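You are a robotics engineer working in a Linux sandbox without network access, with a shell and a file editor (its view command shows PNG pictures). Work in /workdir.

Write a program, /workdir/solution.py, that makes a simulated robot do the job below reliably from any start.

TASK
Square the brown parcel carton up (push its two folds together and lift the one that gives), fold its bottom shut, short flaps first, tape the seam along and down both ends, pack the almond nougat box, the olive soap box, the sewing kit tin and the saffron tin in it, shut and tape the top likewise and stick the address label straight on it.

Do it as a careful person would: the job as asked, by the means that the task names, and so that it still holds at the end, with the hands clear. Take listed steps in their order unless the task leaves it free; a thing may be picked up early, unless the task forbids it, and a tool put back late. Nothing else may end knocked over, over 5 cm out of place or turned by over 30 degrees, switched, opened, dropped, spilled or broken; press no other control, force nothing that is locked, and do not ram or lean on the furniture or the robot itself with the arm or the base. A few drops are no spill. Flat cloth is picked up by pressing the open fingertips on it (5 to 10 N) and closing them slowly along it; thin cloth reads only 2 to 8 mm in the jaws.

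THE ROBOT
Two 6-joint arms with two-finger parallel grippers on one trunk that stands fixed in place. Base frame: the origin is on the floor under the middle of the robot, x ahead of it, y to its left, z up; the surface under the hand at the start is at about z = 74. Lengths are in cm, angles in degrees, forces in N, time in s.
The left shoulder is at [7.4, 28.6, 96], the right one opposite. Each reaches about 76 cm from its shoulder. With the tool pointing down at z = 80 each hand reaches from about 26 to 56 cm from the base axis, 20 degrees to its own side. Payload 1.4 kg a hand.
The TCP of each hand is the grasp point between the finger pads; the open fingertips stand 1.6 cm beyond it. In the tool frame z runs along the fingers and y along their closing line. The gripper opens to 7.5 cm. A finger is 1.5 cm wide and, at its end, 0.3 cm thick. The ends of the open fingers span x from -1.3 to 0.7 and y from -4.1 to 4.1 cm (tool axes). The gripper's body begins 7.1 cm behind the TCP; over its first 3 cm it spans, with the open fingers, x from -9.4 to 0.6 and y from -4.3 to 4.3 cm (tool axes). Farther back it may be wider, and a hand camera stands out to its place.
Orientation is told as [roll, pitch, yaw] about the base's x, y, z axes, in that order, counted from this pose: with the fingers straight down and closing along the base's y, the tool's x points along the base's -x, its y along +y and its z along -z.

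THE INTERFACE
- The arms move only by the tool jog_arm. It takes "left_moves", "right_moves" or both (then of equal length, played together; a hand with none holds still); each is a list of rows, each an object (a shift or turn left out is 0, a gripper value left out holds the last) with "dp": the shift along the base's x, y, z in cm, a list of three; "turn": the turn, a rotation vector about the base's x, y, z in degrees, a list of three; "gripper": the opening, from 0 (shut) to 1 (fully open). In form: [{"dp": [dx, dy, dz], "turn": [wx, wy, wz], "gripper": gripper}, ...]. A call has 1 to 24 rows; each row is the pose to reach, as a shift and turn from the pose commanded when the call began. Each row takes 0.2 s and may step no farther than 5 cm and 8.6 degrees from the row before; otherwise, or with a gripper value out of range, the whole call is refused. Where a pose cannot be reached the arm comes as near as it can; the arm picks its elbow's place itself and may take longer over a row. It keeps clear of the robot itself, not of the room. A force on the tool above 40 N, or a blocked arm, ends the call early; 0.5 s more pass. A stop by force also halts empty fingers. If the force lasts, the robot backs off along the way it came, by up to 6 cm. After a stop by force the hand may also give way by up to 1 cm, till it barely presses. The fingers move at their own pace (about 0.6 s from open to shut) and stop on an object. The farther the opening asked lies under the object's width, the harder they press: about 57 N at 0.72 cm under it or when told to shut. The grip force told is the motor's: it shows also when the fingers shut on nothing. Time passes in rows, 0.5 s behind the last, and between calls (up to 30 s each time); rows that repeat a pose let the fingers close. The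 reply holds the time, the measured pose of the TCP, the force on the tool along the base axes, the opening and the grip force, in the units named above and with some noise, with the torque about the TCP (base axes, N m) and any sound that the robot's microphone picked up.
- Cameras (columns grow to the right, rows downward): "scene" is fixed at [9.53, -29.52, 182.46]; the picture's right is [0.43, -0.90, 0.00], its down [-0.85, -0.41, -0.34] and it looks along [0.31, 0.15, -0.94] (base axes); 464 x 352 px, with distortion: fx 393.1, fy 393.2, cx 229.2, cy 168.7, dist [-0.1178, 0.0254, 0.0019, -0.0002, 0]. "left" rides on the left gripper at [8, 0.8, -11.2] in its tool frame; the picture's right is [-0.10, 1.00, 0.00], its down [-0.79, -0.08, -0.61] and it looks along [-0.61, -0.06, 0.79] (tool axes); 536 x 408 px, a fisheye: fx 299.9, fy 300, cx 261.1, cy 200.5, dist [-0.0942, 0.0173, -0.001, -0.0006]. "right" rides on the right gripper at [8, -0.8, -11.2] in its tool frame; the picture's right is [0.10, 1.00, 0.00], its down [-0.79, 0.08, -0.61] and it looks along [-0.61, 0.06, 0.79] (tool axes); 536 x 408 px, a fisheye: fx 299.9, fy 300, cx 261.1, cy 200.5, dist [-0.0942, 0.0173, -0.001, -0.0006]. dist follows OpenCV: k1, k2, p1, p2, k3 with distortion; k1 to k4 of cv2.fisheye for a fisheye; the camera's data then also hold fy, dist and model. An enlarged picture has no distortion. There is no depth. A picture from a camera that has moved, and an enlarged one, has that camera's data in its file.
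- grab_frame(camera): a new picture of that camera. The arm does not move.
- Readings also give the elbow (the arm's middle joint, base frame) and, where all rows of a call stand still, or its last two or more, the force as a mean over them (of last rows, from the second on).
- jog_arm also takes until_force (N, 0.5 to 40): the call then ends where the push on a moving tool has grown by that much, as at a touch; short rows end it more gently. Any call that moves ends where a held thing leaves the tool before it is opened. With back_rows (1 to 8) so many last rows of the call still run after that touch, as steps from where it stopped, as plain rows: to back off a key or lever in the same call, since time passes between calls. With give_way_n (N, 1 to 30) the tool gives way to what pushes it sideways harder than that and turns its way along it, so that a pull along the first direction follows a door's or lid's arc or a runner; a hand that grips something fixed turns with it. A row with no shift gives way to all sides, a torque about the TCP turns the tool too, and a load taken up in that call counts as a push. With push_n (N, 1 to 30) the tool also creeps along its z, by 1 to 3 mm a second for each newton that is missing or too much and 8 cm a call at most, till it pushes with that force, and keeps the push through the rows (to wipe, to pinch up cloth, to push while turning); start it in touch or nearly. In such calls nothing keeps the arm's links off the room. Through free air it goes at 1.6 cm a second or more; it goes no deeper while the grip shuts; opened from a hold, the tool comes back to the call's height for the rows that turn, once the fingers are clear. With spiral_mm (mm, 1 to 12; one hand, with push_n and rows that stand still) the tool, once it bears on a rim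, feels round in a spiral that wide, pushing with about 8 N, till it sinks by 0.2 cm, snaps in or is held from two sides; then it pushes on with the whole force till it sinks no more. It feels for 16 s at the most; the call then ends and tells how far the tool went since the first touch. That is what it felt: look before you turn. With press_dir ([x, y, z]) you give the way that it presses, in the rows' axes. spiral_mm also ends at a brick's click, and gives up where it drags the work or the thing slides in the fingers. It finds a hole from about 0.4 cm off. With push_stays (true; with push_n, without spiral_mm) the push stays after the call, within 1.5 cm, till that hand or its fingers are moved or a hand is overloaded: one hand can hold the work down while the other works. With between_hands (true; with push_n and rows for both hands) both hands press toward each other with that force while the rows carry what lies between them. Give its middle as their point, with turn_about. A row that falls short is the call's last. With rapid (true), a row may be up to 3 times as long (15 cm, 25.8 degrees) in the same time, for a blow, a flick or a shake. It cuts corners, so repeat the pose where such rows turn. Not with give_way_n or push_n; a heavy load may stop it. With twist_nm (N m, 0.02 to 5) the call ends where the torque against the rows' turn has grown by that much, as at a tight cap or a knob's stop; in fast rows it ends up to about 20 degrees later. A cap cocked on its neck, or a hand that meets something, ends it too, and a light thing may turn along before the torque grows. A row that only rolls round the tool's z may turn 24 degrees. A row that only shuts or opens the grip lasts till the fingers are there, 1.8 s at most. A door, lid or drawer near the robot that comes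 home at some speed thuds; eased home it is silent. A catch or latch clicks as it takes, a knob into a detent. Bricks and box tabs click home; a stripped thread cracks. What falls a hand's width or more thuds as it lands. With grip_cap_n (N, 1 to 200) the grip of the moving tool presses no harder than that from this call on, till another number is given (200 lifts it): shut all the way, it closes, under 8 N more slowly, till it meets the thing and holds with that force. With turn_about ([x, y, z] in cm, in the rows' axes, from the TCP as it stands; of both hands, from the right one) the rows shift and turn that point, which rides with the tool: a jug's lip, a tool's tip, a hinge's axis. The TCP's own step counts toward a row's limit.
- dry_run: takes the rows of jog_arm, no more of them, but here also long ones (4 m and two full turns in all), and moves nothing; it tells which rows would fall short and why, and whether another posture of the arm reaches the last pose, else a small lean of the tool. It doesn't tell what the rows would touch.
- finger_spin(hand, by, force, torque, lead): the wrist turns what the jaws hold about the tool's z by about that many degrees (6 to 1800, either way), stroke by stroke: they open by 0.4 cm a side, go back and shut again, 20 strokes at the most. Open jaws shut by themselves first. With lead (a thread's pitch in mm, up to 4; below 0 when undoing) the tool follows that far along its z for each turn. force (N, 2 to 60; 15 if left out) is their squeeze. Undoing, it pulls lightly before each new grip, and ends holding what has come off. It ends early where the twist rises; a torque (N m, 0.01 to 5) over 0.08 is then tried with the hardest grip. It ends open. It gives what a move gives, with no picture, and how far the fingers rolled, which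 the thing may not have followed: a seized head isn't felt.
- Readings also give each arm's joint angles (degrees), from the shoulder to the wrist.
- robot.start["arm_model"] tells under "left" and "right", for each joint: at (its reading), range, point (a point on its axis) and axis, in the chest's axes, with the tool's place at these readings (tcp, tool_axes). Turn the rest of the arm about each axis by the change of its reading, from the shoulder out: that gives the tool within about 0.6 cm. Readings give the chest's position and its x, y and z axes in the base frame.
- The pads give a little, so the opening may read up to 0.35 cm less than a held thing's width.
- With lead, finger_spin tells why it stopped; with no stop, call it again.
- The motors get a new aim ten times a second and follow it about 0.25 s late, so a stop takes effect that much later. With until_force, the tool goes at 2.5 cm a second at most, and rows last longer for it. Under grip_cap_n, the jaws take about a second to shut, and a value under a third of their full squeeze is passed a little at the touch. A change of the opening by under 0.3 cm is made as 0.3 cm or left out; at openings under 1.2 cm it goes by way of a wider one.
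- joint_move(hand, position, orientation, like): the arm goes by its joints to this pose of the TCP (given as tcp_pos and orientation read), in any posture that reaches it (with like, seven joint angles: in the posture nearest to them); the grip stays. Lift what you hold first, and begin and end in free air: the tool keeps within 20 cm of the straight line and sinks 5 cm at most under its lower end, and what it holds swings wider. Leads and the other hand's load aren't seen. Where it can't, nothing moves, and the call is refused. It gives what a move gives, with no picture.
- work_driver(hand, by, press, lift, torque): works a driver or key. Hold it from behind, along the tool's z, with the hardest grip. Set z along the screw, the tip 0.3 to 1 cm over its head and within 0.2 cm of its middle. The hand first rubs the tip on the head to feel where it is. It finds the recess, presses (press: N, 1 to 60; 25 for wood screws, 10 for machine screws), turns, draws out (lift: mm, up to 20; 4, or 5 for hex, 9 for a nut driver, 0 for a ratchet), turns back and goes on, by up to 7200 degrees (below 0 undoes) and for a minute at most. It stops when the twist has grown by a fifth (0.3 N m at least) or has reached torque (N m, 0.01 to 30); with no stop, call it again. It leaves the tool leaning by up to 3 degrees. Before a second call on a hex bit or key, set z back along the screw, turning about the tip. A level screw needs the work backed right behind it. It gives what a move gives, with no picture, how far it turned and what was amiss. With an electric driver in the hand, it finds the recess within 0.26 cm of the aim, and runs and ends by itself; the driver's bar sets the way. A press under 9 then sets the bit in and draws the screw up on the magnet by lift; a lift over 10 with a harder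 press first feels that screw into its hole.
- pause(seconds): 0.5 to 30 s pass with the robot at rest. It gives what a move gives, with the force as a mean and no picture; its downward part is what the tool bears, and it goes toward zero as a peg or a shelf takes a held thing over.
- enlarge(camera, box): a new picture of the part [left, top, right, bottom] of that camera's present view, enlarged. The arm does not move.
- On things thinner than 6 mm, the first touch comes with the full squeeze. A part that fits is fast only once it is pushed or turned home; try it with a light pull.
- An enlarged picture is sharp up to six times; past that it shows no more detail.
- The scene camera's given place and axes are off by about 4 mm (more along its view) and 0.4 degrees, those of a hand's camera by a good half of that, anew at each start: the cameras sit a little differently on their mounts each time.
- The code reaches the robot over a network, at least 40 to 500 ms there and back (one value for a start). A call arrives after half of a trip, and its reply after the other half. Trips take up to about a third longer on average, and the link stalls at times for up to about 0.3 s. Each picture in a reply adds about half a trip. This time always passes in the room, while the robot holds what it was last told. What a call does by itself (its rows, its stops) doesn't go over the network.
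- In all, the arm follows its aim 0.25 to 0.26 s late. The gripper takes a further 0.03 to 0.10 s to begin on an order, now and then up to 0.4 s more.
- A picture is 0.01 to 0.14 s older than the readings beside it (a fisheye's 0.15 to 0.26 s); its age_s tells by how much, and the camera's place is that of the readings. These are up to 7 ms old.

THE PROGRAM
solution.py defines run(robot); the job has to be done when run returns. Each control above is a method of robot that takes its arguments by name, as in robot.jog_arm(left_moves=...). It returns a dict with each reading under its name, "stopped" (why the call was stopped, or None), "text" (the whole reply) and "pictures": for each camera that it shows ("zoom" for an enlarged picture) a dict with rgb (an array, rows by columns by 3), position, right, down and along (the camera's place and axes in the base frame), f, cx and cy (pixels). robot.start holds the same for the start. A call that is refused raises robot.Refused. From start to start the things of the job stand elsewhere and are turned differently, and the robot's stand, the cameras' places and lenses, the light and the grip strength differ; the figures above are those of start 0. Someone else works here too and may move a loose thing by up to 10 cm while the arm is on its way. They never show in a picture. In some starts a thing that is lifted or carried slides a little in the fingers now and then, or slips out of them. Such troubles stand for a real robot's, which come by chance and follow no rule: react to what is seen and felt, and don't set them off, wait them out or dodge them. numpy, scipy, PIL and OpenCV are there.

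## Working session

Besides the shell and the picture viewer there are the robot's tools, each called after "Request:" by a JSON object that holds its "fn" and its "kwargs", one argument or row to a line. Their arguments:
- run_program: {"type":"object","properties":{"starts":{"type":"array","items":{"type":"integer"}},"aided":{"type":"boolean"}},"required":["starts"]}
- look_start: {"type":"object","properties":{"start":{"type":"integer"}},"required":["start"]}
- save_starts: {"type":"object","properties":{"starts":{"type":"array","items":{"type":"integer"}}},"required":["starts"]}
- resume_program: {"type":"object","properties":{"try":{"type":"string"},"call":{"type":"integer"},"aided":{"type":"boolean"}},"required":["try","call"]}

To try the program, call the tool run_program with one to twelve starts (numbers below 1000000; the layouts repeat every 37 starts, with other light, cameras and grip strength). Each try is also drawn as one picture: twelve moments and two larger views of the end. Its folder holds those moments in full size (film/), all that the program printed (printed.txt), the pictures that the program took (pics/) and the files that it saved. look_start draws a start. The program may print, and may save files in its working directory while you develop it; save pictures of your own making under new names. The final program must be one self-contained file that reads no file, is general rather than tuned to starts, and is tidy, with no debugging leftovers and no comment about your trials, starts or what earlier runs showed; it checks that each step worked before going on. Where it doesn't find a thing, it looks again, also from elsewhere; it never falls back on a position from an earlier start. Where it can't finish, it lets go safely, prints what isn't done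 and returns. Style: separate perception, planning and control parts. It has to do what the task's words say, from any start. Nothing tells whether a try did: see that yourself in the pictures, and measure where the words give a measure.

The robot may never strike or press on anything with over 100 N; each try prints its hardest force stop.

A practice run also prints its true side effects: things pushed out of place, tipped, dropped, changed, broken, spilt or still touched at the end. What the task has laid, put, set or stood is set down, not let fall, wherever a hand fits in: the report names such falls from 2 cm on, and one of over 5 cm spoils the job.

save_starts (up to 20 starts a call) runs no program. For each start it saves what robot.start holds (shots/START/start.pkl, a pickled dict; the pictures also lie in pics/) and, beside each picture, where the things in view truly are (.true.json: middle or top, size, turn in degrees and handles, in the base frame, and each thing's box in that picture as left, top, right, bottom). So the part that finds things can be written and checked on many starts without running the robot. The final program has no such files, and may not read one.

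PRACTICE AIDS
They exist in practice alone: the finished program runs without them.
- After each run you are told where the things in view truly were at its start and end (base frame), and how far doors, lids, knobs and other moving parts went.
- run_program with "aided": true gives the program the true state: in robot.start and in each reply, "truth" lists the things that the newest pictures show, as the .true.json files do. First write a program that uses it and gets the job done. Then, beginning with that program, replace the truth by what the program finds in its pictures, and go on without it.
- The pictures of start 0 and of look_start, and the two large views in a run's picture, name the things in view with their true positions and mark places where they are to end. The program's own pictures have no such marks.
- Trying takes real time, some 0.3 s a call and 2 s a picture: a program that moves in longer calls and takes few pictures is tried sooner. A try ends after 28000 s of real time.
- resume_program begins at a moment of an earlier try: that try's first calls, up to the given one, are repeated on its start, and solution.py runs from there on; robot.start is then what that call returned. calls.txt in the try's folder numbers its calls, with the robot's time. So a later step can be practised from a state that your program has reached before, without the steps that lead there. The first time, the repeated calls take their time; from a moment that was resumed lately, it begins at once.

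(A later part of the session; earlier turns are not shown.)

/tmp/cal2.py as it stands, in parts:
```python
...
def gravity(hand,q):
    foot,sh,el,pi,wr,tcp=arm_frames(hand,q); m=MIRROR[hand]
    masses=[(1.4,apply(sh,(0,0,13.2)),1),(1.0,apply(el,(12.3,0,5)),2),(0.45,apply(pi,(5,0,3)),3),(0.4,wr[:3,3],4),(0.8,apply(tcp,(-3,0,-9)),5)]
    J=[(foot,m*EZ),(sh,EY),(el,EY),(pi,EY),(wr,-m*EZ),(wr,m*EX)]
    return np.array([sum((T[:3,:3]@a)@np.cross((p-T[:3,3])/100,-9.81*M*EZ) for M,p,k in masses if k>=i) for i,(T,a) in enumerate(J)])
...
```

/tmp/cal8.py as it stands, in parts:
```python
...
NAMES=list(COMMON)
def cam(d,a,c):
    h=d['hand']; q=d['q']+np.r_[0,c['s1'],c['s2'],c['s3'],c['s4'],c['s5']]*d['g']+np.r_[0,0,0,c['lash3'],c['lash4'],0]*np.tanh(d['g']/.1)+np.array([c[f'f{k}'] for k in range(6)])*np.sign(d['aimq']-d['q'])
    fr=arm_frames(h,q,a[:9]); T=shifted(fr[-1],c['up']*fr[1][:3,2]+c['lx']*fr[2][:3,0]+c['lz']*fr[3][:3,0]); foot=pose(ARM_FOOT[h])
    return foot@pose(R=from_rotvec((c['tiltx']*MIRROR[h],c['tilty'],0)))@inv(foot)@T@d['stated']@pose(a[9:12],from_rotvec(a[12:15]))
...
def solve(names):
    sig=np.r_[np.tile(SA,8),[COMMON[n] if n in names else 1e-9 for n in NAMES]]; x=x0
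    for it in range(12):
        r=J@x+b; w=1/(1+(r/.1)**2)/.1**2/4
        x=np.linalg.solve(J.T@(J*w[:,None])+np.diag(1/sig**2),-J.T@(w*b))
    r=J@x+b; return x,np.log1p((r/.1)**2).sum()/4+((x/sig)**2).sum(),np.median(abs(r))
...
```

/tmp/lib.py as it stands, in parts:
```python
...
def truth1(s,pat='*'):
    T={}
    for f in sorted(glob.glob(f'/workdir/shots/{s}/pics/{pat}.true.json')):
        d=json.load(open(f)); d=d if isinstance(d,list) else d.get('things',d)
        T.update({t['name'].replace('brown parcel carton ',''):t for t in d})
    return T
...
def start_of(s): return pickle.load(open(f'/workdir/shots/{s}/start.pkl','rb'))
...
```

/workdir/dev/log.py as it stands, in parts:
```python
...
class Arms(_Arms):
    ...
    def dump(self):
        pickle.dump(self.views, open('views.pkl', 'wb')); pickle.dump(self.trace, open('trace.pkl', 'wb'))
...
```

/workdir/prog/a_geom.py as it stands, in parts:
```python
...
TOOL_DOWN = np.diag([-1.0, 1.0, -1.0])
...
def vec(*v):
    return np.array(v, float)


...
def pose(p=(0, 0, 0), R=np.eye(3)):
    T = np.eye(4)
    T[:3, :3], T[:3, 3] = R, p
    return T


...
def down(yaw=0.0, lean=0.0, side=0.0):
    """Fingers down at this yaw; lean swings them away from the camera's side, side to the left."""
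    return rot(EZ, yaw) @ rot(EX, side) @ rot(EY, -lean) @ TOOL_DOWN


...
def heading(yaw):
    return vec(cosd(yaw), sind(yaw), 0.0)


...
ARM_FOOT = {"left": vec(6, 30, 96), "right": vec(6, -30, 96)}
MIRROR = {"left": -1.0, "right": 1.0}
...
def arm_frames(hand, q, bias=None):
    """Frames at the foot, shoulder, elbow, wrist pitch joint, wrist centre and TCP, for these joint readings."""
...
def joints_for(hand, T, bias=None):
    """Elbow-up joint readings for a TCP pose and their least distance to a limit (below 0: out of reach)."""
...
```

```bash
cd /workdir; cat /tmp/cal6.py; echo ------; cat /tmp/cal7.py; echo ------; cat /tmp/cal8.py; echo -----; cat /tmp/cal2.py; echo ----; cat dev/calib.py
```

```text
exec(open('/workdir/tools/dv.py').read())
import time
exec(open('/tmp/cal2.py').read().split("if __name__")[0].split('\n',1)[1]); src=open('/tmp/cal3.py').read(); exec(src[src.index('def model'):src.index("def err")])
F=pickle.load(open('/tmp/F.pkl','rb'))
TR=[e for s in (44,35) for e in pickle.load(open(f'/workdir/runs/134_start{s}/trace.pkl','rb'))]
WORK={h:[e['at'][h] for e in TR if e['at'][h][2,3]<100 and 'travel' not in e['phase']][::4] for h in HANDS}
def full(run,h,T):
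    q=joints_for(h,T)[0]; return model(dict(hand=h,qq=q,aimq=q,g=gravity(h,q),F0=inv(arm_frames(h,q)[-1]),tool=T,T0=T),F[run,h,'all'][:36])[0]
if __name__=='__main__':
  dice=np.random.default_rng(0)
  for run in sorted({k[0] for k in F}):
    sc=next(views('calib scene',run)); flat=true_pose(sc['truth'],'flat')
    for h in HANDS:
        V=[v for v in views('calib',run) if v['hand']==h]; ref=[full(run,h,T) for T in WORK[h]]
        d=np.array([(a-b)[:3,3] for a,b in zip(ref,WORK[h])]); print(run[9:],h[0],'raw mean',d.mean(0).round(1),'rms %.2f max %.1f'%(np.sqrt((d**2).sum(1).mean()),np.linalg.norm(d,axis=1).max()))
        for n in (22,7,7):
            t=time.time(); bias,mount,e=calibrate_arm(h,[(eye(V[k]),V[k]['at'][h]) for k in dice.permutation(len(V))[:n]],flat)
            d=np.array([(a-as_true(h,T,bias))[:3,3] for a,T in zip(ref,WORK[h])])
            print('   ',n,len(e),'%.2f'%np.median(e),bias.round(1),'mean',d.mean(0).round(1),'rms %.2f max %.1f'%(np.sqrt((d**2).sum(1).mean()),np.linalg.norm(d,axis=1).max()),'%.0fs'%(time.time()-t))
------
exec(open('/tmp/cal6.py').read().split("if __name__")[0])
D=[]
for run in sorted({k[0] for k in F}):
    flat=true_pose(next(views('calib scene',run))['truth'],'flat')
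    for v in views('calib',run):
        h=v['hand']; cam=eye(v); tool=v['at'][h]; q=joints_for(h,tool)[0]; T0=cam.T.copy()
        cam.T=model(dict(hand=h,qq=q,aimq=q,g=gravity(h,q),F0=inv(arm_frames(h,q)[-1]),tool=tool,T0=T0),F[run,h,'all'][:36])[1]
        m=outline_marks(cam,flat,1.6)
        if len(m)>10: D.append(dict(run=run,hand=h,q=q,aimq=v['aimq'],g=gravity(h,q),stated=inv(tool)@T0,flat=flat,marks=m,T=cam.T,n=v['n']))
pickle.dump(D,open('/tmp/D.pkl','wb'))
------
exec(open('/workdir/tools/lib.py').read())
D=pickle.load(open('/tmp/D.pkl','rb')); F=pickle.load(open('/tmp/F.pkl','rb')); ARMS=sorted({(d['run'],d['hand']) for d in D})
COMMON=dict(tilty=1,tiltx=1,s1=.2,s2=.2,s3=1,s4=1,s5=1,lash3=1,lash4=1,fz=.5,fscale=.02,halfx=.3,halfy=.3,dil=.2,ftx=1,fty=1,f1=.3,f2=.3,f3=.3,f4=.3,f0=.3,f5=.3,lx=1,lz=1,up=1)
NAMES=list(COMMON)
def cam(d,a,c):
    h=d['hand']; q=d['q']+np.r_[0,c['s1'],c['s2'],c['s3'],c['s4'],c['s5']]*d['g']+np.r_[0,0,0,c['lash3'],c['lash4'],0]*np.tanh(d['g']/.1)+np.array([c[f'f{k}'] for k in range(6)])*np.sign(d['aimq']-d['q'])
    fr=arm_frames(h,q,a[:9]); T=shifted(fr[-1],c['up']*fr[1][:3,2]+c['lx']*fr[2][:3,0]+c['lz']*fr[3][:3,0]); foot=pose(ARM_FOOT[h])
    return foot@pose(R=from_rotvec((c['tiltx']*MIRROR[h],c['tilty'],0)))@inv(foot)@T@d['stated']@pose(a[9:12],from_rotvec(a[12:15]))
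def res(d,a,c):
    m=d['marks'].copy(); m[:,0,:2]*=1+c['fscale']; m[:,1,2]+=c['fz']; m[:,1,:2]+=m[:,2,:2]*(c['halfx'],c['halfy'])
    T=inv(d['flat']@pose(R=from_rotvec((c['ftx'],c['fty'],0))))@cam(d,a,c)
    if 'w' not in d:
        T0=inv(d['flat'])@d['T']; v=m[:,1]-T0[:3,3]; d['w']=np.maximum(np.linalg.norm(v,axis=1),20)/35*np.hypot(1,(v*m[:,2]).sum(1)/v[:,2])
    return misses(m,T)/d['w']-c['dil']
SA=np.r_[1,1,1,3,2,3,2,2,1,[.22]*6]; C0=dict.fromkeys(NAMES,0.)
# linearise once
A0={k:np.r_[F[(*k,'all')][:6],F[(*k,'all')][12:15],F[(*k,'all')][6:12]] for k in ARMS}; c0=dict(C0,tilty=-1,s3=.5,s4=.5,s1=.03)
rows=[];r0=[];owner=[]
for i,d in enumerate(D):
    k=(d['run'],d['hand']); a=A0[k]; r=res(d,a,c0); J=np.zeros((len(r),15*8+len(NAMES))); o=15*ARMS.index(k)
    for j in range(15): J[:,o+j]=(res(d,a+1e-3*np.eye(15)[j],c0)-r)/1e-3
    for j,n in enumerate(NAMES): J[:,120+j]=(res(d,a,{**c0,n:c0[n]+1e-4})-r)/1e-4
    rows.append(J); r0.append(r); owner+=[i]*len(r)
J=np.vstack(rows); x0=np.r_[np.concatenate([A0[k] for k in ARMS]),[c0[n] for n in NAMES]]; b=np.concatenate(r0)-J@x0
def solve(names):
    sig=np.r_[np.tile(SA,8),[COMMON[n] if n in names else 1e-9 for n in NAMES]]; x=x0
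    for it in range(12):
        r=J@x+b; w=1/(1+(r/.1)**2)/.1**2/4
        x=np.linalg.solve(J.T@(J*w[:,None])+np.diag(1/sig**2),-J.T@(w*b))
    r=J@x+b; return x,np.log1p((r/.1)**2).sum()/4+((x/sig)**2).sum(),np.median(abs(r))
if __name__=='__main__':
    names=[]; x,c,m=solve(names); print('none %.0f %.3f'%(c,m))
    for step in range(11):
        best=sorted(((solve(names+[n]),n) for n in NAMES if n not in names),key=lambda e:e[0][1]); (x,c,m),n=best[0]; names.append(n)
        print('%.0f %.3f'%(c,m),{n:round(x[120+NAMES.index(n)],3) for n in names},'next',[(e[1],round(e[0][1])) for e in best[1:3]])
    print(x[:120].reshape(8,15).round(1))
-----
exec(open('/workdir/tools/lib.py').read())
R=pickle.load(open('/tmp/R.pkl','rb'))
def gravity(hand,q):
    foot,sh,el,pi,wr,tcp=arm_frames(hand,q); m=MIRROR[hand]
    masses=[(1.4,apply(sh,(0,0,13.2)),1),(1.0,apply(el,(12.3,0,5)),2),(0.45,apply(pi,(5,0,3)),3),(0.4,wr[:3,3],4),(0.8,apply(tcp,(-3,0,-9)),5)]
    J=[(foot,m*EZ),(sh,EY),(el,EY),(pi,EY),(wr,-m*EZ),(wr,m*EX)]
    return np.array([sum((T[:3,:3]@a)@np.cross((p-T[:3,3])/100,-9.81*M*EZ) for M,p,k in masses if k>=i) for i,(T,a) in enumerate(J)])
if __name__=='__main__':
  for run in ('135_start44','135_start9'):
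    for hand in HANDS:
        print(run,hand)
        for r in R:
            if r['run']==run and r['hand']==hand and np.sqrt(np.diag(r['cov'])).max()<0.32:
                q=joints_for(hand,r['tool'])[0]; print(np.round(q).astype(int),'dq',np.round(joints_for(hand,r['real'])[0]-q,1),'g',np.round(gravity(hand,q)[1:],1),'lag',np.round(r['aimq']-q,1))
----

CAM = {h: pose((8, -MIRROR[h] * 0.8, -11.2), tool_axes(vec(-0.61, 0.06 * MIRROR[h], 0.79), vec(0, 1, 0))) for h in HANDS}
def run(robot):
    arms = Arms(robot, Room()); eyes = Eyes(arms); room = arms.room
    Eyes.calibrate = lambda self: None
    eyes.survey(); eyes.look('scene'); arms.record('calib scene', before=dict(offset=eyes.offset, greys=dict(eyes.greys)))
    flat = room.poses['flat']; dice = np.random.default_rng(1)
    for hand in HANDS:
        ob, body, Q = arms.obstacles(hand), Body(hand, 0), []
        for it in range(60000):
            q = dice.uniform(np.maximum(JOINT_LOW + 4, (-30, -50, 0, -90, 20, -110)), np.minimum(JOINT_HIGH - 4, (90, 90, 160, 90, 160, 110)))
            T = arm_frames(hand, q)[-1]; C = T @ CAM[hand]; p = apply(inv(C), flat[:3, 3]); d = np.linalg.norm(p)
            look = unit(vec(cosd(14) * -0.61 + sind(14) * 0.79, 0, cosd(14) * 0.79 + sind(14) * 0.61))
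            if not 26 < d < 45 or (T[:3, :3] @ look) @ unit(flat[:3, 3] - C[:3, 3]) < cosd(20) or C[2, 3] - 74 < 0.6 * d: continue
            if np.abs(joints_for(hand, T)[0] - q).max() < 1 and ob.gap(body.at_joints(q)) > 5: Q.append(q)
        Q = np.array(Q); pick = [0]
        while len(pick) < min(22, len(Q)): pick.append(int(np.argmax(cdist(Q * (2, 2, 2, 1, 1, .7), Q[pick] * (2, 2, 2, 1, 1, .7)).min(axis=1))))
        log(hand, len(Q)); q = joints_for(hand, arms.at(hand))[0]
        while pick:
            k = min(pick, key=lambda k: np.abs(Q[k] - q).max()); pick.remove(k); q = Q[k]
            try: arms.travel({hand: arm_frames(hand, q)[-1]}, grip={hand: 0})
            except Failure: continue
            arms.wait(0.5); eyes.look(hand)
            arms.record('calib', hand=hand, q=vec(*arms.state[hand + '_joint angles']), aimq=q, before=dict(offset=eyes.offset, greys=dict(eyes.greys)))
        arms.park()
        eyes.look('scene'); arms.record('calib scene', before=dict(offset=eyes.offset, greys=dict(eyes.greys)))
    arms.dump()
```

```bash
cd /workdir; export OMP_NUM_THREADS=1 OPENBLAS_NUM_THREADS=1; cat tools/lib.py; cp tools/lib.py /tmp/lib.py; sed -i '1s/.*/exec(open("\/tmp\/cal6.py").read().split("\\nif __name__")[0])/' /tmp/cal7.py; head -1 /tmp/cal7.py; time python3 /tmp/cal7.py && time python3 /tmp/cal8.py
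```

```text
import pickle,json,glob,sys,os
for f in ('a_geom','b_things','c_see','d_plan','d_strokes','e_control','f_eyes','g_job'):
    if os.path.exists(f'/workdir/prog/{f}.py'): exec(compile(open(f'/workdir/prog/{f}.py').read(),f'/workdir/prog/{f}.py','exec'))
np.set_printoptions(suppress=True, linewidth=200, precision=2)
def truth1(s,pat='*'):
    T={}
    for f in sorted(glob.glob(f'/workdir/shots/{s}/pics/{pat}.true.json')):
        d=json.load(open(f)); d=d if isinstance(d,list) else d.get('things',d)
        T.update({t['name'].replace('brown parcel carton ',''):t for t in d})
    return T
def truth(s):
    T={}
    if s%37==3: T['red tape gun']=dict(centre=[55.,32.5,76.9],yaw=0.)
    for k in range(s%37,200,37): T.update(truth1(k))
    T.update(truth1(s))
    return T
def start_of(s): return pickle.load(open(f'/workdir/shots/{s}/start.pkl','rb'))
def scene_of(s): return Camera(start_of(s)['pictures']['scene'])
BOUNDS={22:(17,47,57,14),10:(21,58,64.7,17),15:(19,48,60,14),35:(30,63,75,27)}
def bounds(s): return BOUNDS.get(s%37) or pickle.load(open(f'/workdir/prog/bounds/b{s%37}.pkl','rb'))
def layout(s,room=None):
    T=truth(s); room=room or Room(); room.near_edge,left,foot,end=bounds(s)
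    g=T['red tape gun']; l=T['address label']; c=T['inside']; yaw=c['yaw']+90
    room.put('flat',level(*(np.r_[c['top'][:2],74]+4.5*heading(yaw)-8.5*heading(yaw+90)),yaw))
    room.put('gun',level(*g['centre'],g['yaw'])); room.put('label',level(*l['centre'],l['yaw']+90))
    room.things.update(wall=[span((-40,left+.5,60),(120,90,170))],leaflet=leaflet_blocks(foot,end))
    room.things['rest']=[block(level(*t['centre'],t['yaw']),t['size']) for k,t in T.items() if 'size' in t and 'centre' in t and t['centre'][1]<-20 and k not in GOODS and 'leaflet' not in k and t['centre'][2]<85]
    for k in GOODS: room.put(k,level(*T[k]['centre'],T[k]['yaw']))
    return room
def why(body,q,room,without=(),balls=None):
    lim=np.minimum(q-JOINT_LOW,JOINT_HIGH-q); B=body.at_joints(q); T=arm_frames(body.hand,q)[-1]; out=[]
    items=[(k,b) for k,bs in room.things.items() if k not in without for b in bs]+([(f'c{i}',b) for i,b in enumerate(room.carton.blocks(without))] if room.carton is not None and 'carton' not in without else [])
    g,k,b=min(((Obstacles([b]).gap(B),k,b) for k,b in items),key=lambda e:e[0]); o=Obstacles([b]); i=np.argmin([o.gap(B[i:i+1]) for i in range(len(B))])
    return f'{g:.1f} {k}{np.round(apply(inv(T),B[i,:3])).astype(int).tolist()}'.replace(', ',',')
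exec(open("/tmp/cal6.py").read().split("\nif __name__")[0])
none 3244 0.082
2986 0.076 {'s3': np.float64(0.395)} next [('lash3', 3010), ('lz', 3077)]
2866 0.071 {'s3': np.float64(0.373), 'f0': np.float64(-0.101)} next [('fty', 2891), ('tilty', 2895)]
2769 0.068 {'s3': np.float64(0.315), 'f0': np.float64(-0.102), 'fty': np.float64(0.591)} next [('tilty', 2779), ('lash3', 2816)]
2648 0.063 {'s3': np.float64(0.303), 'f0': np.float64(-0.097), 'fty': np.float64(0.844), 'halfx': np.float64(0.099)} next [('halfy', 2678), ('lash4', 2708)]
2570 0.062 {'s3': np.float64(0.387), 'f0': np.float64(-0.099), 'fty': np.float64(0.955), 'halfx': np.float64(0.108), 'lash4': np.float64(0.145)} next [('lash3', 2597), ('s4', 2603)]
2493 0.058 {'s3': np.float64(0.238), 'f0': np.float64(-0.103), 'fty': np.float64(0.984), 'halfx': np.float64(0.112), 'lash4': np.float64(0.164), 'lash3': np.float64(0.141)} next [('dil', 2542), ('halfy', 2549)]
2449 0.056 {'s3': np.float64(0.234), 'f0': np.float64(-0.103), 'fty': np.float64(0.925), 'halfx': np.float64(0.155), 'lash4': np.float64(0.182), 'lash3': np.float64(0.15), 'dil': np.float64(-0.071)} next [('halfy', 2462), ('up', 2475)]
2437 0.055 {'s3': np.float64(0.223), 'f0': np.float64(-0.102), 'fty': np.float64(0.914), 'halfx': np.float64(0.156), 'lash4': np.float64(0.176), 'lash3': np.float64(0.154), 'dil': np.float64(-0.071), 'f2': np.float64(0.019)} next [('s4', 2437), ('s1', 2439)]
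2426 0.055 {'s3': np.float64(0.261), 'f0': np.float64(-0.103), 'fty': np.float64(0.886), 'halfx': np.float64(0.152), 'lash4': np.float64(0.185), 'lash3': np.float64(0.145), 'dil': np.float64(-0.074), 'f2': np.float64(0.02), 's1': np.float64(0.018)} next [('s4', 2427), ('ftx', 2430)]
2415 0.056 {'s3': np.float64(0.296), 'f0': np.float64(-0.106), 'fty': np.float64(0.937), 'halfx': np.float64(0.157), 'lash4': np.float64(0.139), 'lash3': np.float64(0.149), 'dil': np.float64(-0.082), 'f2': np.float64(0.018), 's1': np.float64(0.018), 's4': np.float64(0.272)} next [('ftx', 2416), ('halfy', 2417)]
2408 0.055 {'s3': np.float64(0.291), 'f0': np.float64(-0.106), 'fty': np.float64(1.014), 'halfx': np.float64(0.102), 'lash4': np.float64(0.142), 'lash3': np.float64(0.144), 'dil': np.float64(-0.044), 'f2': np.float64(0.018), 's1': np.float64(0.026), 's4': np.float64(0.252), 'halfy': np.float64(-0.086)} next [('ftx', 2408), ('fscale', 2408)]
[[ 0.9  0.8 -0.4  3.6  2.  -1.1  1.8  0.   0.1  0.   0.1 -0.5 -0.1 -0.1 -0.1]
 [-0.3  0.2  0.2 -1.8 -0.8 -1.2 -0.5 -0.1  0.3  0.2  0.  -0.4 -0.2  0.1  0. ]
 [-0.3  1.  -0.   1.9 -1.3 -5.2  1.2 -0.1  0.6 -0.1  0.1  0.   0.   0.2  0.2]
 [ 0.7  0.3 -0.1  0.7  1.8  0.3  0.7 -0.1  0.3 -0.1 -0.1  0.3 -0.   0.   0.1]
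 [-0.1  1.2 -1.2  3.3 -0.1 -1.7  1.4  0.1  0.3  0.2 -0.1  0.3 -0.1 -0.2 -0.2]
 [ 0.7  0.3  0.3  4.1  0.5  4.   2.2 -0.6  0.2  0.1 -0.   0.1 -0.1  0.   0. ]
 [ 0.   0.7 -0.1 -1.1  0.7 -2.8 -0.1 -0.2  0.7  0.1 -0.1 -0.4  0.3  0.   0. ]
 [ 0.1  0.1  0.1  5.1 -0.9  0.3  2.4 -0.5 -0.1  0.2 -0.1  0.2 -0.2 -0.1 -0.1]]
real	0m18.588s
user	0m16.856s
sys	0m2.002s

real	1m20.159s
user	1m20.013s
sys	0m0.129s
```

```bash
cd /workdir; cat prog/d_plan.py prog/h_main.py; cat dev/log.py
```

```text
# ======================================================================================
# Planning: the robot is a set of balls, the room a set of blocks
# ======================================================================================

FINGER_END = np.array([(x, y, 1.6) for x in (-1.3, 0.7) for y in (-0.3, 0.3)])
FINGER = ((1.6, -1.3, 0.2), (0.0, -1.8, 0.6), (-1.5, -2.5, 1.2), (-3.5, -4.5, 1.8), (-5.5, -7.3, 2.4))  # z, x, thickness
HAND_BODY = np.array(
    [(x, y, -8.6, 1.5) for x in (-7.9, -4.4, -0.9) for y in (-2.8, 0, 2.8)]
    + [(x, y, -7.2, 0.1) for x in (-9.3, -7, -4.4, -2, 0.5) for y in (-4.2, 4.2)]
    + [(-9.3, y, -7.2, 0.1) for y in (-2, 0, 2)]
    + [(-4.4, 0, -12.5, 3.7), (-4.4, 0, -16.6, 3.7), (1, 0, -12, 1.7), (4, 0, -12, 1.5), (8, 0, -11.7, 2.0)])
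WRIST_BODY = np.array([(7.4, 0, 6.5, 3.0), (0, 0, 0, 3.7)] + [(9.8, y, z, 0.5) for y in (-2.4, 2.4) for z in (6.5, 9)])
UPPER_ARM_BODY = np.array([(0, 0, z, 4.2) for z in (0, 7, 14, 20, 26.4)])
FOREARM_BODY = np.array([(x, 0, 6, 3.7) for x in (3, 7, 11, 15, 20, 24.5)])


def finger_balls(opening, tips):
    return np.array([(x, side * (opening / 2 + thick), z, 0.1) for z, back, thick in FINGER[0 if tips else 2:]
                     for x in (0.6, back / 2, back) for side in (-1, 1)])


class Body:
    """One arm with its hand at some opening, and whatever it holds (balls in the tool frame)."""

    def __init__(self, hand, opening=0.0, held=None, tips=True):
        self.hand = hand
        self.tool = np.vstack([finger_balls(opening, tips), HAND_BODY] + ([] if held is None else [held]))

    def at_joints(self, q):
        _, shoulder, elbow, pitch, _, tcp = arm_frames(self.hand, q)
        return np.vstack([placed(tcp, self.tool), placed(pitch, WRIST_BODY), placed(elbow, FOREARM_BODY),
                          placed(shoulder, UPPER_ARM_BODY)])

    def at(self, T):
        return self.at_joints(joints_for(self.hand, T)[0])


def limbs(hand, T, opening):
    """The parts of an arm, each as balls whose hull covers it in a picture."""
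    _, shoulder, elbow, pitch, _, _ = arm_frames(hand, joints_for(hand, T)[0])
    fingers = finger_balls(opening, True)
    return ([placed(T, part) for part in (fingers[::2], fingers[1::2], HAND_BODY[:-4], HAND_BODY[-5:-3], HAND_BODY[-3:])]
            + [placed(pitch, WRIST_BODY), placed(elbow, FOREARM_BODY), placed(shoulder, UPPER_ARM_BODY)])


TRUNK = [np.array([(x, y, 84, 0) for x in (-10, 15.5) for y in (-48, 48)]), np.array([(-8, 0, 86, 4), (-8, 0, 150, 4)])]


class Obstacles:
    """Blocks, and the balls of the other arm, to keep clear of."""

    def __init__(self, blocks, balls=None):
        self.middles = np.array([T[:3, 3] for T, _ in blocks])
        self.axes = np.array([T[:3, :3] for T, _ in blocks])
        self.halves = np.array([half for _, half in blocks])
        self.balls = balls

    def gap(self, balls):
        d = np.abs((balls[None, :, :3] - self.middles[:, None]) @ self.axes) - self.halves[:, None]
        least = (np.linalg.norm(np.maximum(d, 0), axis=2) + np.minimum(d.max(axis=2), 0) - balls[:, 3]).min()
        return least if self.balls is None else min(least, arms_gap(balls, self.balls))


def arms_gap(A, B):
    return (cdist(A[:, :3], B[:, :3]) - A[:, 3:] - B[:, 3]).min() - 1.0


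def margin(body, stroke, enough=-99.0):
    """The least room (cm) that a stroke of (pose, obstacles) leaves to them and to the arm's limits."""
    solved = [joints_for(body.hand, T) for T, _ in stroke]
    least = min(spare for _, spare in solved) / 4
    for (q, _), (_, obstacles) in zip(solved, stroke):
        if least < enough:
            break
        least = min(least, obstacles.gap(body.at_joints(q)))
    return least


def best_of(body, options, stroke, ample=1.5):
    """Of (cost, choice) options the choice whose stroke leaves most room for the least cost, and that room."""
    score, found = -99.0, (None, -99.0)
    for cost, choice in sorted(options, key=lambda option: option[0]):
        if ample - cost <= score:
            break
        room = margin(body, stroke(choice), score + cost)
        if min(room, ample) - cost > score:
            score, found = min(room, ample) - cost, (choice, room)
    return found


def touching(point, R, push):
    """TCP pose with the foremost corner of the shut fingertips, along push, at this point."""
    ahead = FINGER_END @ (R.T @ np.asarray(push, float))
    weight = np.exp(6 * (ahead - ahead.max()) / np.linalg.norm(push))
    return pose(np.asarray(point, float) - R @ (weight @ FINGER_END / weight.sum()), R)


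def tip_at(point, R):
    return pose(np.asarray(point, float) - R @ FINGER_END.mean(axis=0), R)


def pushing(hand, point, R, push, force):
    """Command that has the shut fingertips push along push with this force at this point."""
    return pressing(hand, touching(point, R, push), force * unit(push), point)


def joint_line(qa, qb, every):
    n = max(1, math.ceil(np.abs((qb - qa) * vec(1.6, 1.5, 1.2, 1, 1, 0.8)).max() / every))
    return [qa + (qb - qa) * k / n for k in range(1, n + 1)]


def rest_pose(hand):
    """Folded up, where the arm hides little of the table."""
    return pose((24, 29, 108), down(0, 30)) if hand == "left" else pose((18, -50, 106), down(-55, 30))


def plan_rest(room, hand, eye):
    """Where an arm hides least of the work from a camera at this place."""
    sights = np.array([(x, y, z) for x in range(26, 63, 6) for y in range(-48, 53, 5) for z in (TABLE, TABLE + 15)])
    worth = np.where(np.hypot(sights[:, 0] - 42, sights[:, 1] - 2) < 21, 1.0, 0.15 * (sights[:, 2] == TABLE))
    lines = (sights - eye) / np.linalg.norm(sights - eye, axis=1, keepdims=True)
    body, obstacles, side = Body(hand, 7.5), Obstacles(room.blocks()), -MIRROR[hand]

    def cost(T):
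        (q, spare), balls = joints_for(hand, T), body.at(T)
        offsets = balls[:, :3] - eye
        hidden = ((offsets ** 2).sum(axis=1) - (lines @ offsets.T) ** 2 < (balls[:, 3] + 1.5) ** 2).any(axis=1)
        cramped = spare < 10 or obstacles.gap(balls[:-len(UPPER_ARM_BODY)]) < 4 or side * T[1, 3] < 22
        return worth @ hidden + np.abs(q - usual).sum() / 40 + 1000 * cramped

    usual = joints_for(hand, rest_pose(hand))[0]
    return min([rest_pose(hand)] + [pose(vec(*ARM_FOOT[hand][:2], z) + radius * heading(side * turn), down(side * turn, lean))
                                    for turn in range(-20, 126, 18) for radius in (18, 26, 36, 46)
                                    for z in (98, 106, 120, 134) for lean in (0, 30, 70)], key=cost)


def within_reach(hand, T, spare=0.5):
    """A pose near this one, rather turned than shifted, that keeps the joints this far within their limits."""
    if reach(hand, T) > 0.6 * spare:
        return T
    nears = [T]
    for _ in range(8):
        q = joints_for(hand, pose(T[:3, 3], nears[-1][:3, :3]))[0]
        nears.append(arm_frames(hand, np.clip(q, JOINT_LOW + spare, JOINT_HIGH - spare))[-1])
    return min(nears[1:], key=lambda near: np.dot(apart(near, T), (1, 0.12)))


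def route(body, A, B, obstacles):
    """Joint way points from A to B through free air, and the room by which the way falls short."""
    hand = body.hand
    poses = [A, B]
    for T in (A, B):
        back = T @ pose((0, 0, -7))
        poses += [within_reach(hand, each, 5) for each in (back, shifted(back, 10 * EZ), *(shifted(T, up * EZ) for up in (6, 13, 22)))]
    side = -MIRROR[hand]
    poses += [rest_pose(hand)] + [pose((x, side * y, z), down(side * (y - 30), lean))
                                  for x, y, z, lean in ((36, 28, 100, 10), (38, 26, 112, 55), (42, 8, 112, 55))]
    solved = [joints_for(hand, T) for T in poses]
    nodes = [np.clip(q, JOINT_LOW, JOINT_HIGH) for k, (q, spare) in enumerate(solved) if k < 2 or spare > 1]
    ends = [(T[:3, 3], obstacles.gap(body.at_joints(q))) for T, q in zip((A, B), nodes)]

    def lack(qa, qb):
        worst = 0.0
        for q in joint_line(qa, qb, 4.0):
            tcp = arm_frames(hand, q)[-1][:3, 3]
            wanted = min([3.5] + [gap - 0.4 + 0.12 * np.linalg.norm(tcp - p) for p, gap in ends])
            worst = max(worst, wanted - obstacles.gap(body.at_joints(q)))
        return worst

    lacks = {}
    costs = np.array([[np.abs(qa - qb).max() + 0.3 * np.abs(qa - qb).sum() + 5 for qb in nodes] for qa in nodes])
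    while True:
        before = dijkstra(costs, indices=0, return_predecessors=True)[1]
        way = [1]
        while way[0] != 0:
            way.insert(0, before[way[0]])
        edges = list(zip(way, way[1:]))
        unknown = [edge for edge in edges if edge not in lacks]
        if not unknown:
            return [nodes[k] for k in way], max(lacks[edge] for edge in edges)
        for i, j in unknown:
            lacks[i, j] = lacks[j, i] = lack(nodes[i], nodes[j])
            costs[i, j] = costs[j, i] = costs[i, j] + 400 * lacks[i, j] + 1000 * (lacks[i, j] > 1)


def let_go(arms):
    """Leave things safely: put down what is held, open the hands and withdraw them."""
    if arms.weight["left"] and arms.holds("left", HANDLE_WIDTH):
        back_off(arms)
        return_gun(arms, UPRIGHT_GRIP[0, 3])
    for hand in HANDS:
        if arms.held[hand] is not None:
            arms.move({hand: [shifted(arms.at(hand), (TABLE + 2 - arms.at(hand)[2, 3]) * EZ)]}, step=1.5, until_force=12)
        arms.grip(hand, min(arms.opening(hand) + 2, 7.5))
        arms.carrying(hand)
    back_off(arms)
    arms.park()


def run(robot):
    arms = Arms(robot, Room())
    eyes = Eyes(arms)
    for done, (_, step) in enumerate(STEPS):
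        try:
            step(arms, eyes)
        except (Failure, robot.Refused) as trouble:
            print(f"Stopped: {trouble}. Not done:", "; ".join(what for what, _ in STEPS[done:]))
            with contextlib.suppress(Failure, robot.Refused):
                let_go(arms)
            return
    print("The parcel is packed, taped and labelled.")


# ---- development only: logging, truth, resuming ----
import pickle, traceback, time as _time
np.set_printoptions(suppress=True, linewidth=200, precision=2)
_LOG = open('log.txt', 'w')
def log(*a):
    print(*a, file=_LOG, flush=True)
def room_state(r):
    c = r.carton
    return dict(things=dict(r.things), poses=dict(r.poses), gun_home=r.gun_home, near_edge=r.near_edge, carton=None if c is None else (c.place.copy(), dict(c.upper), c.lower, c.skew))
def set_room(r, s):
    r.things, r.poses, r.near_edge = dict(s['things']), dict(s['poses']), s['near_edge']
    r.gun_home = s.get('gun_home')
    r.carton = None if s['carton'] is None else Carton(*s['carton'])
def phase():
    st = [f.name for f in traceback.extract_stack()]
    return '/'.join([f for f in st if f not in ('<module>', 'call', 'play', 'move', 'grip', '<lambda>', 'run', '__init__', 'phase', '_run_module_as_main', 'outer', 'rep_carton', '<listcomp>', '_run_code')][-2:])
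_Arms = Arms
class Arms(_Arms):
    def __init__(self, robot, room):
        super().__init__(robot, room)
        self.n = 0; self.views = []; self.pics = []; self.trace = []
        self.T = {}; self.merge()
    def merge(self):
        self.T.update(self.truth())
    def call(self, name, **k):
        r = super().call(name, **k); self.n += 1
        if r.get('pictures'): self.pics.append((self.n, list(r['pictures'])[0]))
        if r.get('heard') and r['heard'].replace('rip', '').strip(', '): log('  HEARD', self.n, phase(), r['heard'])
        if r.get('stopped'): log('  STOP', self.n, phase(), r['stopped'][:110])
        for key in r:
            if 'out of reach' in key: log('  SHORT', self.n, phase(), key[:5], r[key][:110])
        return r
    def play(self, rows, grip=None, **o):
        s = super().play(rows, grip, **o)
        self.trace.append(dict(n=self.n, phase=phase(), t=self.state['time_s'], aim=dict(self.aim), at={h: self.at(h) for h in HANDS}, F={h: self.force(h) for h in HANDS},
                               opening={h: self.opening(h) for h in HANDS}, heard=list(self.heard), room=room_state(self.room), held=dict(self.held), weight=dict(self.weight)))
        return s
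    def truth(self):
        return {t["name"].replace("brown parcel carton ", ""): t for t in self.state.get("truth", [])}
    def record(self, tag, **ctx):
        self.views.append(dict(tag=tag, n=self.n, pics=self.pics, truth=self.truth(), at={h: self.at(h) for h in HANDS}, opening={h: self.opening(h) for h in HANDS}, room=room_state(self.room), **ctx))
        self.pics = []
    def dump(self):
        pickle.dump(self.views, open('views.pkl', 'wb')); pickle.dump(self.trace, open('trace.pkl', 'wb'))
_route = route
def route(body, A, B, obstacles):
    nodes, lack = _route(body, A, B, obstacles)
    if lack > 1.0: log('  route lacks', body.hand, phase(), round(lack, 1), len(nodes))
    return nodes, lack

def true_carton(T, old):
    """(place, corner, upper angles, lower angles) from the truth."""
    walls = [t for k, t in T.items() if k.endswith('wall')]
    F = [(k, vec(*t['pivot']), vec(*t['axis']), t['now']) for k, t in T.items() if k.endswith('flap')]
    if not F: return old.place, 90, {}, {}, -1, 0
    if walls: ax = vec(*walls[0]['axis'])
    else: ax = old.T[:3, 2]
    tilt = math.degrees(math.asin(min(1, abs(ax[2]))))
    model = Carton((*old.place[:3], 90 if tilt > 45 else 0), old.upper, old.lower)
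    for it in range(3):
        pairs = []
        for k, p, a, now in F:
            short = k.split()[0] in ('left', 'right')
            c = [(np.linalg.norm(model.flap_frame(s, 0, e)[:3, 3] - p), s, e) for s in (('left', 'right') if short else ('near', 'far')) for e in (1, -1)]
            _, s, e = min(c); pairs.append((s, e, p, a, now))
        if tilt > 45: dy = np.mean([wrap(yaw_of(a) - yaw_of(model.flap_frame(s, 0, e)[:3, 1]), 180) for s, e, p, a, now in pairs])
        else: dy = wrap(yaw_of(ax) - model.yaw, 180)
        model = model.moved(model.place + (0, 0, dy, 0))
        d = np.mean([p - model.flap_frame(s, 0, e)[:3, 3] for s, e, p, a, now in pairs], axis=0)
        model = model.moved(model.place + (d[0], d[1], 0, 0))
    w = (T.get('left wall') or T.get('right wall') or {}).get('now', 90)
    if tilt < 45 and 'inside' in T and not old.lower:
        c = T['inside']; p = np.r_[c['top'][:2], 0] + 4.5 * heading(model.yaw) - 8.6 * cosd(w) * heading(model.yaw + 90)
        if np.linalg.norm(p[:2] - model.place[:2]) < 3: model = model.moved((*p[:2], model.yaw, 0))
    return model.place, w, {s: round(now) for s, e, p, a, now in pairs if e == 1}, {s: round(now) for s, e, p, a, now in pairs if e == -1}, round(tilt), round(d[2], 1)
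def true_gun(T, Y):
    t = T['red tape gun']; c = vec(*t['centre']); m = vec(*t['handles'][0]); d = c - m
    n = unit(np.cross(d, Y)); X = rot(n, -math.degrees(math.atan2(1.7, 9.4))) @ unit(d)
    return pose(c, np.column_stack([X, np.cross(n, X), n]))
def true_pose(T, name):
    if name == 'flat':
        c = T['inside']; yaw = c['yaw'] + 90
        return level(*(np.r_[c['top'][:2], 74] + 4.5 * heading(yaw) - 8.5 * heading(yaw + 90)), wrap(yaw, 180))
    t = T[{'gun': 'red tape gun', 'label': 'address label'}.get(name, name)]
    return level(*t['centre'], t['yaw'] + 90 * (name == 'label'))
def rollrep(a, tag, grip=None):
    a.look('scene'); T = a.truth(); s = ''; a.pics.pop()
    tc = true_carton(T, a.room.carton); C = a.room.carton if tc is None else a.room.carton.moved(tc[0])
    if 'red tape gun' in T:
        G = inv(C.T) @ true_gun(T, a.at('left')[:3, 1]); r = apply(G, ROLLER)
        s = f's {-r[1]:.1f} n {r[0]:.1f} z {r[2] - TOP:.1f} g {math.degrees(math.asin(G[1, 0])):.0f} side {math.degrees(math.asin(G[0, 0])):.0f}'
    if grip is not None:
        G = inv(a.room.carton.T) @ a.at('left') @ inv(grip); r = apply(G, ROLLER)
        s += f' | read s {-r[1]:.1f} n {r[0]:.1f} z {r[2] - TOP:.1f} g {math.degrees(math.asin(G[1, 0])):.0f} side {math.degrees(math.asin(G[0, 0])):.0f}'
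    log(f'  [{a.n}]', tag, s, '| box', None if tc is None else np.round(tc[0] - a.room.carton.place, 1)[:3], None if tc is None else [tc[2].get(k) for k in ('near', 'far')], *a.heard)
if globals().get('ROLLREP', False):
    _roll = Taping.roll
    def roll(self, stations, **o):
        r = _roll(self, stations, **o); rollrep(self.arms, str(tuple(round(float(v), 1) for v in stations[-1])), self.grip); return r
    Taping.roll = roll

def r1(v): return np.round(np.asarray(v, float), 1).tolist()
def off_true(a, name, T):
    try: t = true_pose(a.truth(), name)
    except KeyError: return 'no truth'
    return f'err {r1((T - t)[:3, 3])} {wrap(yaw_of(T[:3, 0]) - yaw_of(t[:3, 0]), 360 if name == "gun" else 180):.0f}'
def watch(method, report):
    inner = getattr(Eyes, method)
    def outer(self, *args, **k):
        a = self.arms; before = dict(room=room_state(a.room), offset=self.offset.copy(), greys=dict(self.greys)); t0 = _time.process_time(); result = 'RAISED'
        try:
            result = inner(self, *args, **k); return result
        finally:
            keep = [x for x in args if not isinstance(x, Camera)]
            a.record(method, args=keep, result=None if isinstance(result, Camera) else result, before=before, phase=phase())
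            try: text = result if isinstance(result, str) else report(a, self, before, result, *keep)
            except Exception as e: text = 'report failed ' + repr(e)
            if text is not None: log(f'  [{a.n}]', method, text, *([f'cpu {dt:.0f}'] if (dt := _time.process_time() - t0) > 8 else []))
    outer.__name__ = method; setattr(Eyes, method, outer)
def rep_carton(a, e, before, result, *hands):
    new, old = a.room.carton, Carton(*before['room']['carton'])
    place, w, up, low, tilt, dz = true_carton(a.truth(), new)
    return f'{phase().split("/")[0]} {r1(new.place)} moved {r1((new.place - old.place)[:3])} err {r1((new.place - place)[:3])} corner {90 - new.skew:.0f}/{w} tilt {tilt} dz {dz} {up} {low if new.lower else ""}'
def rep_grip(a, e, before, g, *args):
    T = a.truth(); s = f'{r1(g[:3, 3])} {r1(rotvec(g[:3, :3] @ UPRIGHT_GRIP[:3, :3].T))}'
    if 'red tape gun' not in T: return s
    tool = a.at('left'); G = true_gun(T, tool[:3, 1]); t = inv(G) @ tool
    return s + f' true {r1(t[:3, 3])} {r1(rotvec(t[:3, :3] @ UPRIGHT_GRIP[:3, :3].T))} roller err {r1(apply(tool @ inv(g), ROLLER) - apply(G, ROLLER))}'
def rep_packed(a, e, before, result, name):
    T, C = a.truth(), inv(a.room.carton.T)
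    return f'{result} ' + str([(k.split()[1], r1(apply(C, T[k]['centre'])), T[k].get('tilt')) for k in GOODS if k in T and k not in a.room.things])
def rep_stuck(a, e, before, result, place):
    t = a.truth().get('address label'); C = a.room.carton
    return ('None' if result is None else f'{r1(apply(inv(C.T), result[:3, 3]))} {wrap(yaw_of(result[:3, 0]) - C.yaw, 90):.0f}') + ('' if not t else f" true {r1(apply(inv(C.T), t['centre']))} {wrap(t['yaw'] - C.yaw, 90):.0f} tilt {t['tilt']}")
seen_rep = lambda name: lambda a, e, before, T, *args: (n := name or args[-1]).split()[min(1, n.count(' '))] + (' UNSEEN' if T is None else f' {r1(T[:2, 3])} {yaw_of(T[:3, 0]):.0f} ' + off_true(a, n, T))
watch('find', seen_rep(None)); watch('flat', seen_rep('flat')); watch('close_look', seen_rep(None))
watch('calibrate', lambda a, e, *x: r1(e.offset)); watch('bounds', lambda a, e, *x: f'edge {a.room.near_edge:.1f} leaflet {r1(a.room.things["leaflet"][0][0][:2, 3])}')
watch('goods', lambda a, e, *x: f'clutter {len(a.room.things["clutter"])}')
watch('carton', rep_carton); watch('gun_grip', rep_grip); watch('sight_gun', rep_grip); watch('packed', rep_packed); watch('stuck_label', rep_stuck)
for m in ('shows', 'bottom_up', 'taped', 'astray'): watch(m, lambda a, e, before, result, *args: f'{args} {result}')
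watch('held_label', lambda a, e, before, M, near: 'None' if M is None else f'{r1((M @ near - near)[:3, 3])} {r1(rotvec(M[:3, :3]))}')

def run(robot):
    arms = Arms(robot, Room()); eyes = Eyes(arms); first, last = 0, globals().get('LAST', 99); snaps = {}
    R = globals().get('RESUME')
    if R:
        first, arms.n, arms.aim, arms.rests = R['step'], R['n'], R['aim'], R['rests']; set_room(arms.room, R['room']); eyes.__dict__.update(R['eyes'])
    try:
        for i, (what, step) in list(enumerate(STEPS))[first:last + 1]:
            snaps[i] = dict(step=i, n=arms.n, aim=dict(arms.aim), rests=dict(arms.rests), room=room_state(arms.room), eyes={k: v for k, v in eyes.__dict__.items() if k in ('offset', 'greys')})
            pickle.dump(snaps, open('snaps.pkl', 'wb'))
            log(f'== {i} {what} [{arms.n}] t{arms.state["time_s"]:.0f}')
            step(arms, eyes); arms.dump()
        i += 1
        snaps[i] = dict(step=i, n=arms.n, aim=dict(arms.aim), rests=dict(arms.rests), room=room_state(arms.room), eyes={k: v for k, v in eyes.__dict__.items() if k in ('offset', 'greys')})
        pickle.dump(snaps, open('snaps.pkl', 'wb'))
        log(f'== done [{arms.n}] t{arms.state["time_s"]:.0f}')
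    except Exception as e:
        log('FAILED', arms.n, repr(e), ' < '.join(f'{f.name}:{f.lineno}' for f in traceback.extract_tb(e.__traceback__)[::-1])); print('FAILED', what, repr(e))
        if isinstance(e, (Failure, robot.Refused)) and globals().get('LETGO'): let_go(arms)
    arms.dump()
```

```bash
cd /workdir; export OMP_NUM_THREADS=1 OPENBLAS_NUM_THREADS=1; cat > /tmp/cal9.py <<'E'
exec(open('/tmp/cal8.py').read().split("\nif __name__")[0])
names=['s3','f0','fty','halfx','lash4','lash3','dil','f2','s1','s4','halfy','ftx']
x,c,m=solve(names); C={**C0,**{n:x[120+NAMES.index(n)] for n in names}}; A={k:x[15*i:15*i+15] for i,k in enumerate(ARMS)}
pickle.dump((A,C,J,b,np.array(owner)),open('/tmp/REF.pkl','wb'))
for s in (44,9,54,41,0,1):
    T=truth1(s,'*scene*'); print(s,[(k,np.round(t['pivot'],2)[2].item(),np.round(t['axis'],3)[2].item(),t['now']) for k,t in T.items() if 'pivot' in t and ('flap' in k or 'wall' in k)])
exec(open('/tmp/cal2.py').read().split("\nif __name__")[0].split('\n',2)[2])
def err(k,q):
    h=k[1]; d=dict(hand=h,q=q,aimq=q,g=gravity(h,q),stated=np.eye(4)); a=A[k].copy(); a[9:]=0
    return (cam(d,a,C)-arm_frames(h,q)[-1])[:3,3]
for k in ARMS:
    st=start_of(int(k[0][9:])); q=vec(*st[k[1]+'_joint angles']); print(k,'start',q,err(k,q))
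best=[]
for r in (20,28,36,44,52):
  for a in (-60,-30,0,30):
    for z in (76,86,96,106):
      for lean in (-15,0,20,45):
        for yaw in (-30,0,30):
          E=[]
          for k in ARMS:
            h=k[1]; s=-MIRROR[h]; T=pose(vec(*ARM_FOOT[h][:2],z)+r*heading(s*a),down(s*(a+yaw),lean)); q,sp=joints_for(h,T)
            if sp<0: break
            E.append(err(k,q)*(1,s,1))
          else: best.append((np.sqrt((np.var(E,axis=0)).sum()),r,a,z,lean,yaw,np.mean(E,0).round(1),np.std(E,0).round(2)))
for e in sorted(best,key=lambda e:e[0])[:12]: print(e)
E
time python3 /tmp/cal9.py
```

```text
44 [('left bottom flap', 74.9, 0.03, 0.0), ('right bottom flap', 74.5, -0.03, -0.0), ('left wall', 75.0, 0.0, 2.0)]
9 [('back bottom flap', 75.2, 0.0, 0.0), ('back wall', 75.0, 0.0, 178.0), ('front bottom flap', 74.2, 0.0, 0.0), ('back top flap', 75.2, 0.0, 0.0), ('left bottom flap', 74.9, 0.03, 0.0), ('left wall', 75.0, 0.0, 2.0), ('front top flap', 74.2, 0.0, 0.0)]
54 [('left bottom flap', 74.9, 0.03, 0.0), ('front bottom flap', 74.2, 0.0, 0.0), ('left wall', 75.0, 0.0, 2.0), ('left top flap', 74.9, -0.03, 0.0), ('back bottom flap', 75.2, 0.0, 0.0), ('front top flap', 74.2, 0.0, 0.0), ('right bottom flap', 74.5, -0.03, -0.0), ('back wall', 75.0, 0.0, 178.0)]
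41 [('right wall', 74.3, 0.0, 2.0), ('back top flap', 75.2, 0.0, 0.0), ('back wall', 75.0, 0.0, 178.0), ('right bottom flap', 74.5, -0.03, -0.0), ('back bottom flap', 75.2, 0.0, 0.0)]
0 [('left bottom flap', 74.9, 0.03, 0.0), ('front bottom flap', 74.2, 0.0, 0.0), ('left wall', 75.0, 0.0, 2.0), ('left top flap', 74.9, -0.03, 0.0), ('back bottom flap', 75.2, 0.0, 0.0), ('front top flap', 74.2, 0.0, 0.0), ('back wall', 75.0, 0.0, 178.0), ('right bottom flap', 74.5, -0.03, -0.0)]
1 [('left bottom flap', 74.9, 0.03, 0.0), ('front bottom flap', 74.2, 0.0, 0.0), ('left wall', 75.0, 0.0, 2.0), ('left top flap', 74.9, -0.03, 0.0), ('front top flap', 74.2, 0.0, 0.0), ('back bottom flap', 75.2, 0.0, 0.0), ('back wall', 75.0, 0.0, 178.0), ('right bottom flap', 74.5, -0.03, -0.0)]Traceback (most recent call last):
  File "/tmp/cal9.py", line 12, in <module>
    st=start_of(int(k[0][9:])); q=vec(*st[k[1]+'_joint angles']); print(k,'start',q,err(k,q))
                                                                                    ~~~^^^^^
  File "/tmp/cal9.py", line 9, in err
    h=k[1]; d=dict(hand=h,q=q,aimq=q,g=gravity(h,q),stated=np.eye(4)); a=A[k].copy(); a[9:]=0
                                       ~~~~~~~^^^^^
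  File "<string>", line 2, in gravity
  File "/workdir/prog/a_geom.py", line 134, in arm_frames
    q = q + bias[:6]
        ~~^~~~~~~~~~
ValueError: operands could not be broadcast together with shapes (7,) (6,) 

real	0m2.656s
user	0m2.480s
sys	0m0.152s
```

```bash
cd /workdir; export OMP_NUM_THREADS=1 OPENBLAS_NUM_THREADS=1; python3 - <<'E'
s=open('/tmp/cal9.py').read()
s=s.replace("q=vec(*st[k[1]+'_joint angles']);","h=k[1]; q=joints_for(h,pose(st[h+'_tcp_pos'],Rotation.from_euler('xyz',st[h+'_orientation'],degrees=True).as_matrix()@TOOL_DOWN))[0];").replace("for s in (44,9,54,41,0,1):","for s in ():")
open('/tmp/cal9.py','w').write(s)
E
time python3 /tmp/cal9.py
```

```text
('135_start41', 'left') start [-11.     7.26 103.46  69.69  90.49 -11.  ] [0.44 0.05 0.17]
('135_start41', 'right') start [-13.66   7.28 102.42  70.25  89.78 -14.06] [ 0.16 -0.29 -0.03]
('135_start44', 'left') start [-23.74   5.6   98.93  75.1   90.6  -23.64] [ 0.57 -0.31  0.24]
('135_start44', 'right') start [-42.96   4.06 101.05  74.41  90.51 -42.86] [ 0.4  -0.06  0.28]
('135_start54', 'left') start [48.65 26.12 77.48 76.05 90.09 48.45] [0.82 0.97 0.12]
('135_start54', 'right') start [-50.21  22.42  82.61  74.28  90.58 -50.11] [1.23 1.25 0.08]
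('135_start9', 'left') start [-17.33   6.56 103.72  69.83  90.66 -17.23] [0.32 0.31 0.26]
('135_start9', 'right') start [  9.22   3.97 105.82  69.36  89.73   9.12] [ 0.21 -0.52  0.22]
(np.float64(0.1444396762746601), 36, 0, 96, 0, 0, array([0.4, 0.2, 0.1]), array([0.09, 0.06, 0.1 ]))
(np.float64(0.1483324304006977), 36, 0, 86, 0, 0, array([0.2, 0.2, 0. ]), array([0.09, 0.06, 0.09]))
(np.float64(0.1528614174173896), 44, 0, 86, 0, 0, array([ 0.2,  0.1, -0.1]), array([0.06, 0.1 , 0.1 ]))
(np.float64(0.15478837017160443), 36, 0, 76, 0, 0, array([0.1, 0.2, 0. ]), array([0.1 , 0.06, 0.09]))
(np.float64(0.15559215041910604), 44, 0, 76, 0, -30, array([ 0.1,  0.1, -0.1]), array([0.1 , 0.08, 0.1 ]))
(np.float64(0.15944686945085612), 44, 0, 76, 0, 0, array([ 0.1,  0.1, -0.1]), array([0.08, 0.1 , 0.1 ]))
(np.float64(0.16003552663318876), 44, 0, 86, 0, -30, array([ 0.2,  0.1, -0.1]), array([0.1 , 0.08, 0.09]))
(np.float64(0.1728307621963022), 28, 0, 96, 0, 0, array([0.4, 0.2, 0.2]), array([0.1 , 0.08, 0.11]))
(np.float64(0.17311729211446564), 36, 0, 76, 0, -30, array([0.1, 0.2, 0. ]), array([0.13, 0.07, 0.09]))
(np.float64(0.17516205940077292), 28, 0, 86, 0, 0, array([0.3, 0.2, 0.2]), array([0.11, 0.08, 0.1 ]))
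(np.float64(0.17611002952314794), 36, 0, 96, 0, 30, array([0.3, 0.1, 0. ]), array([0.11, 0.09, 0.1 ]))
(np.float64(0.17814157262279895), 36, 0, 86, 0, -30, array([0.3, 0.2, 0. ]), array([0.14, 0.07, 0.09]))
real	0m6.479s
user	0m6.356s
sys	0m0.112s
```

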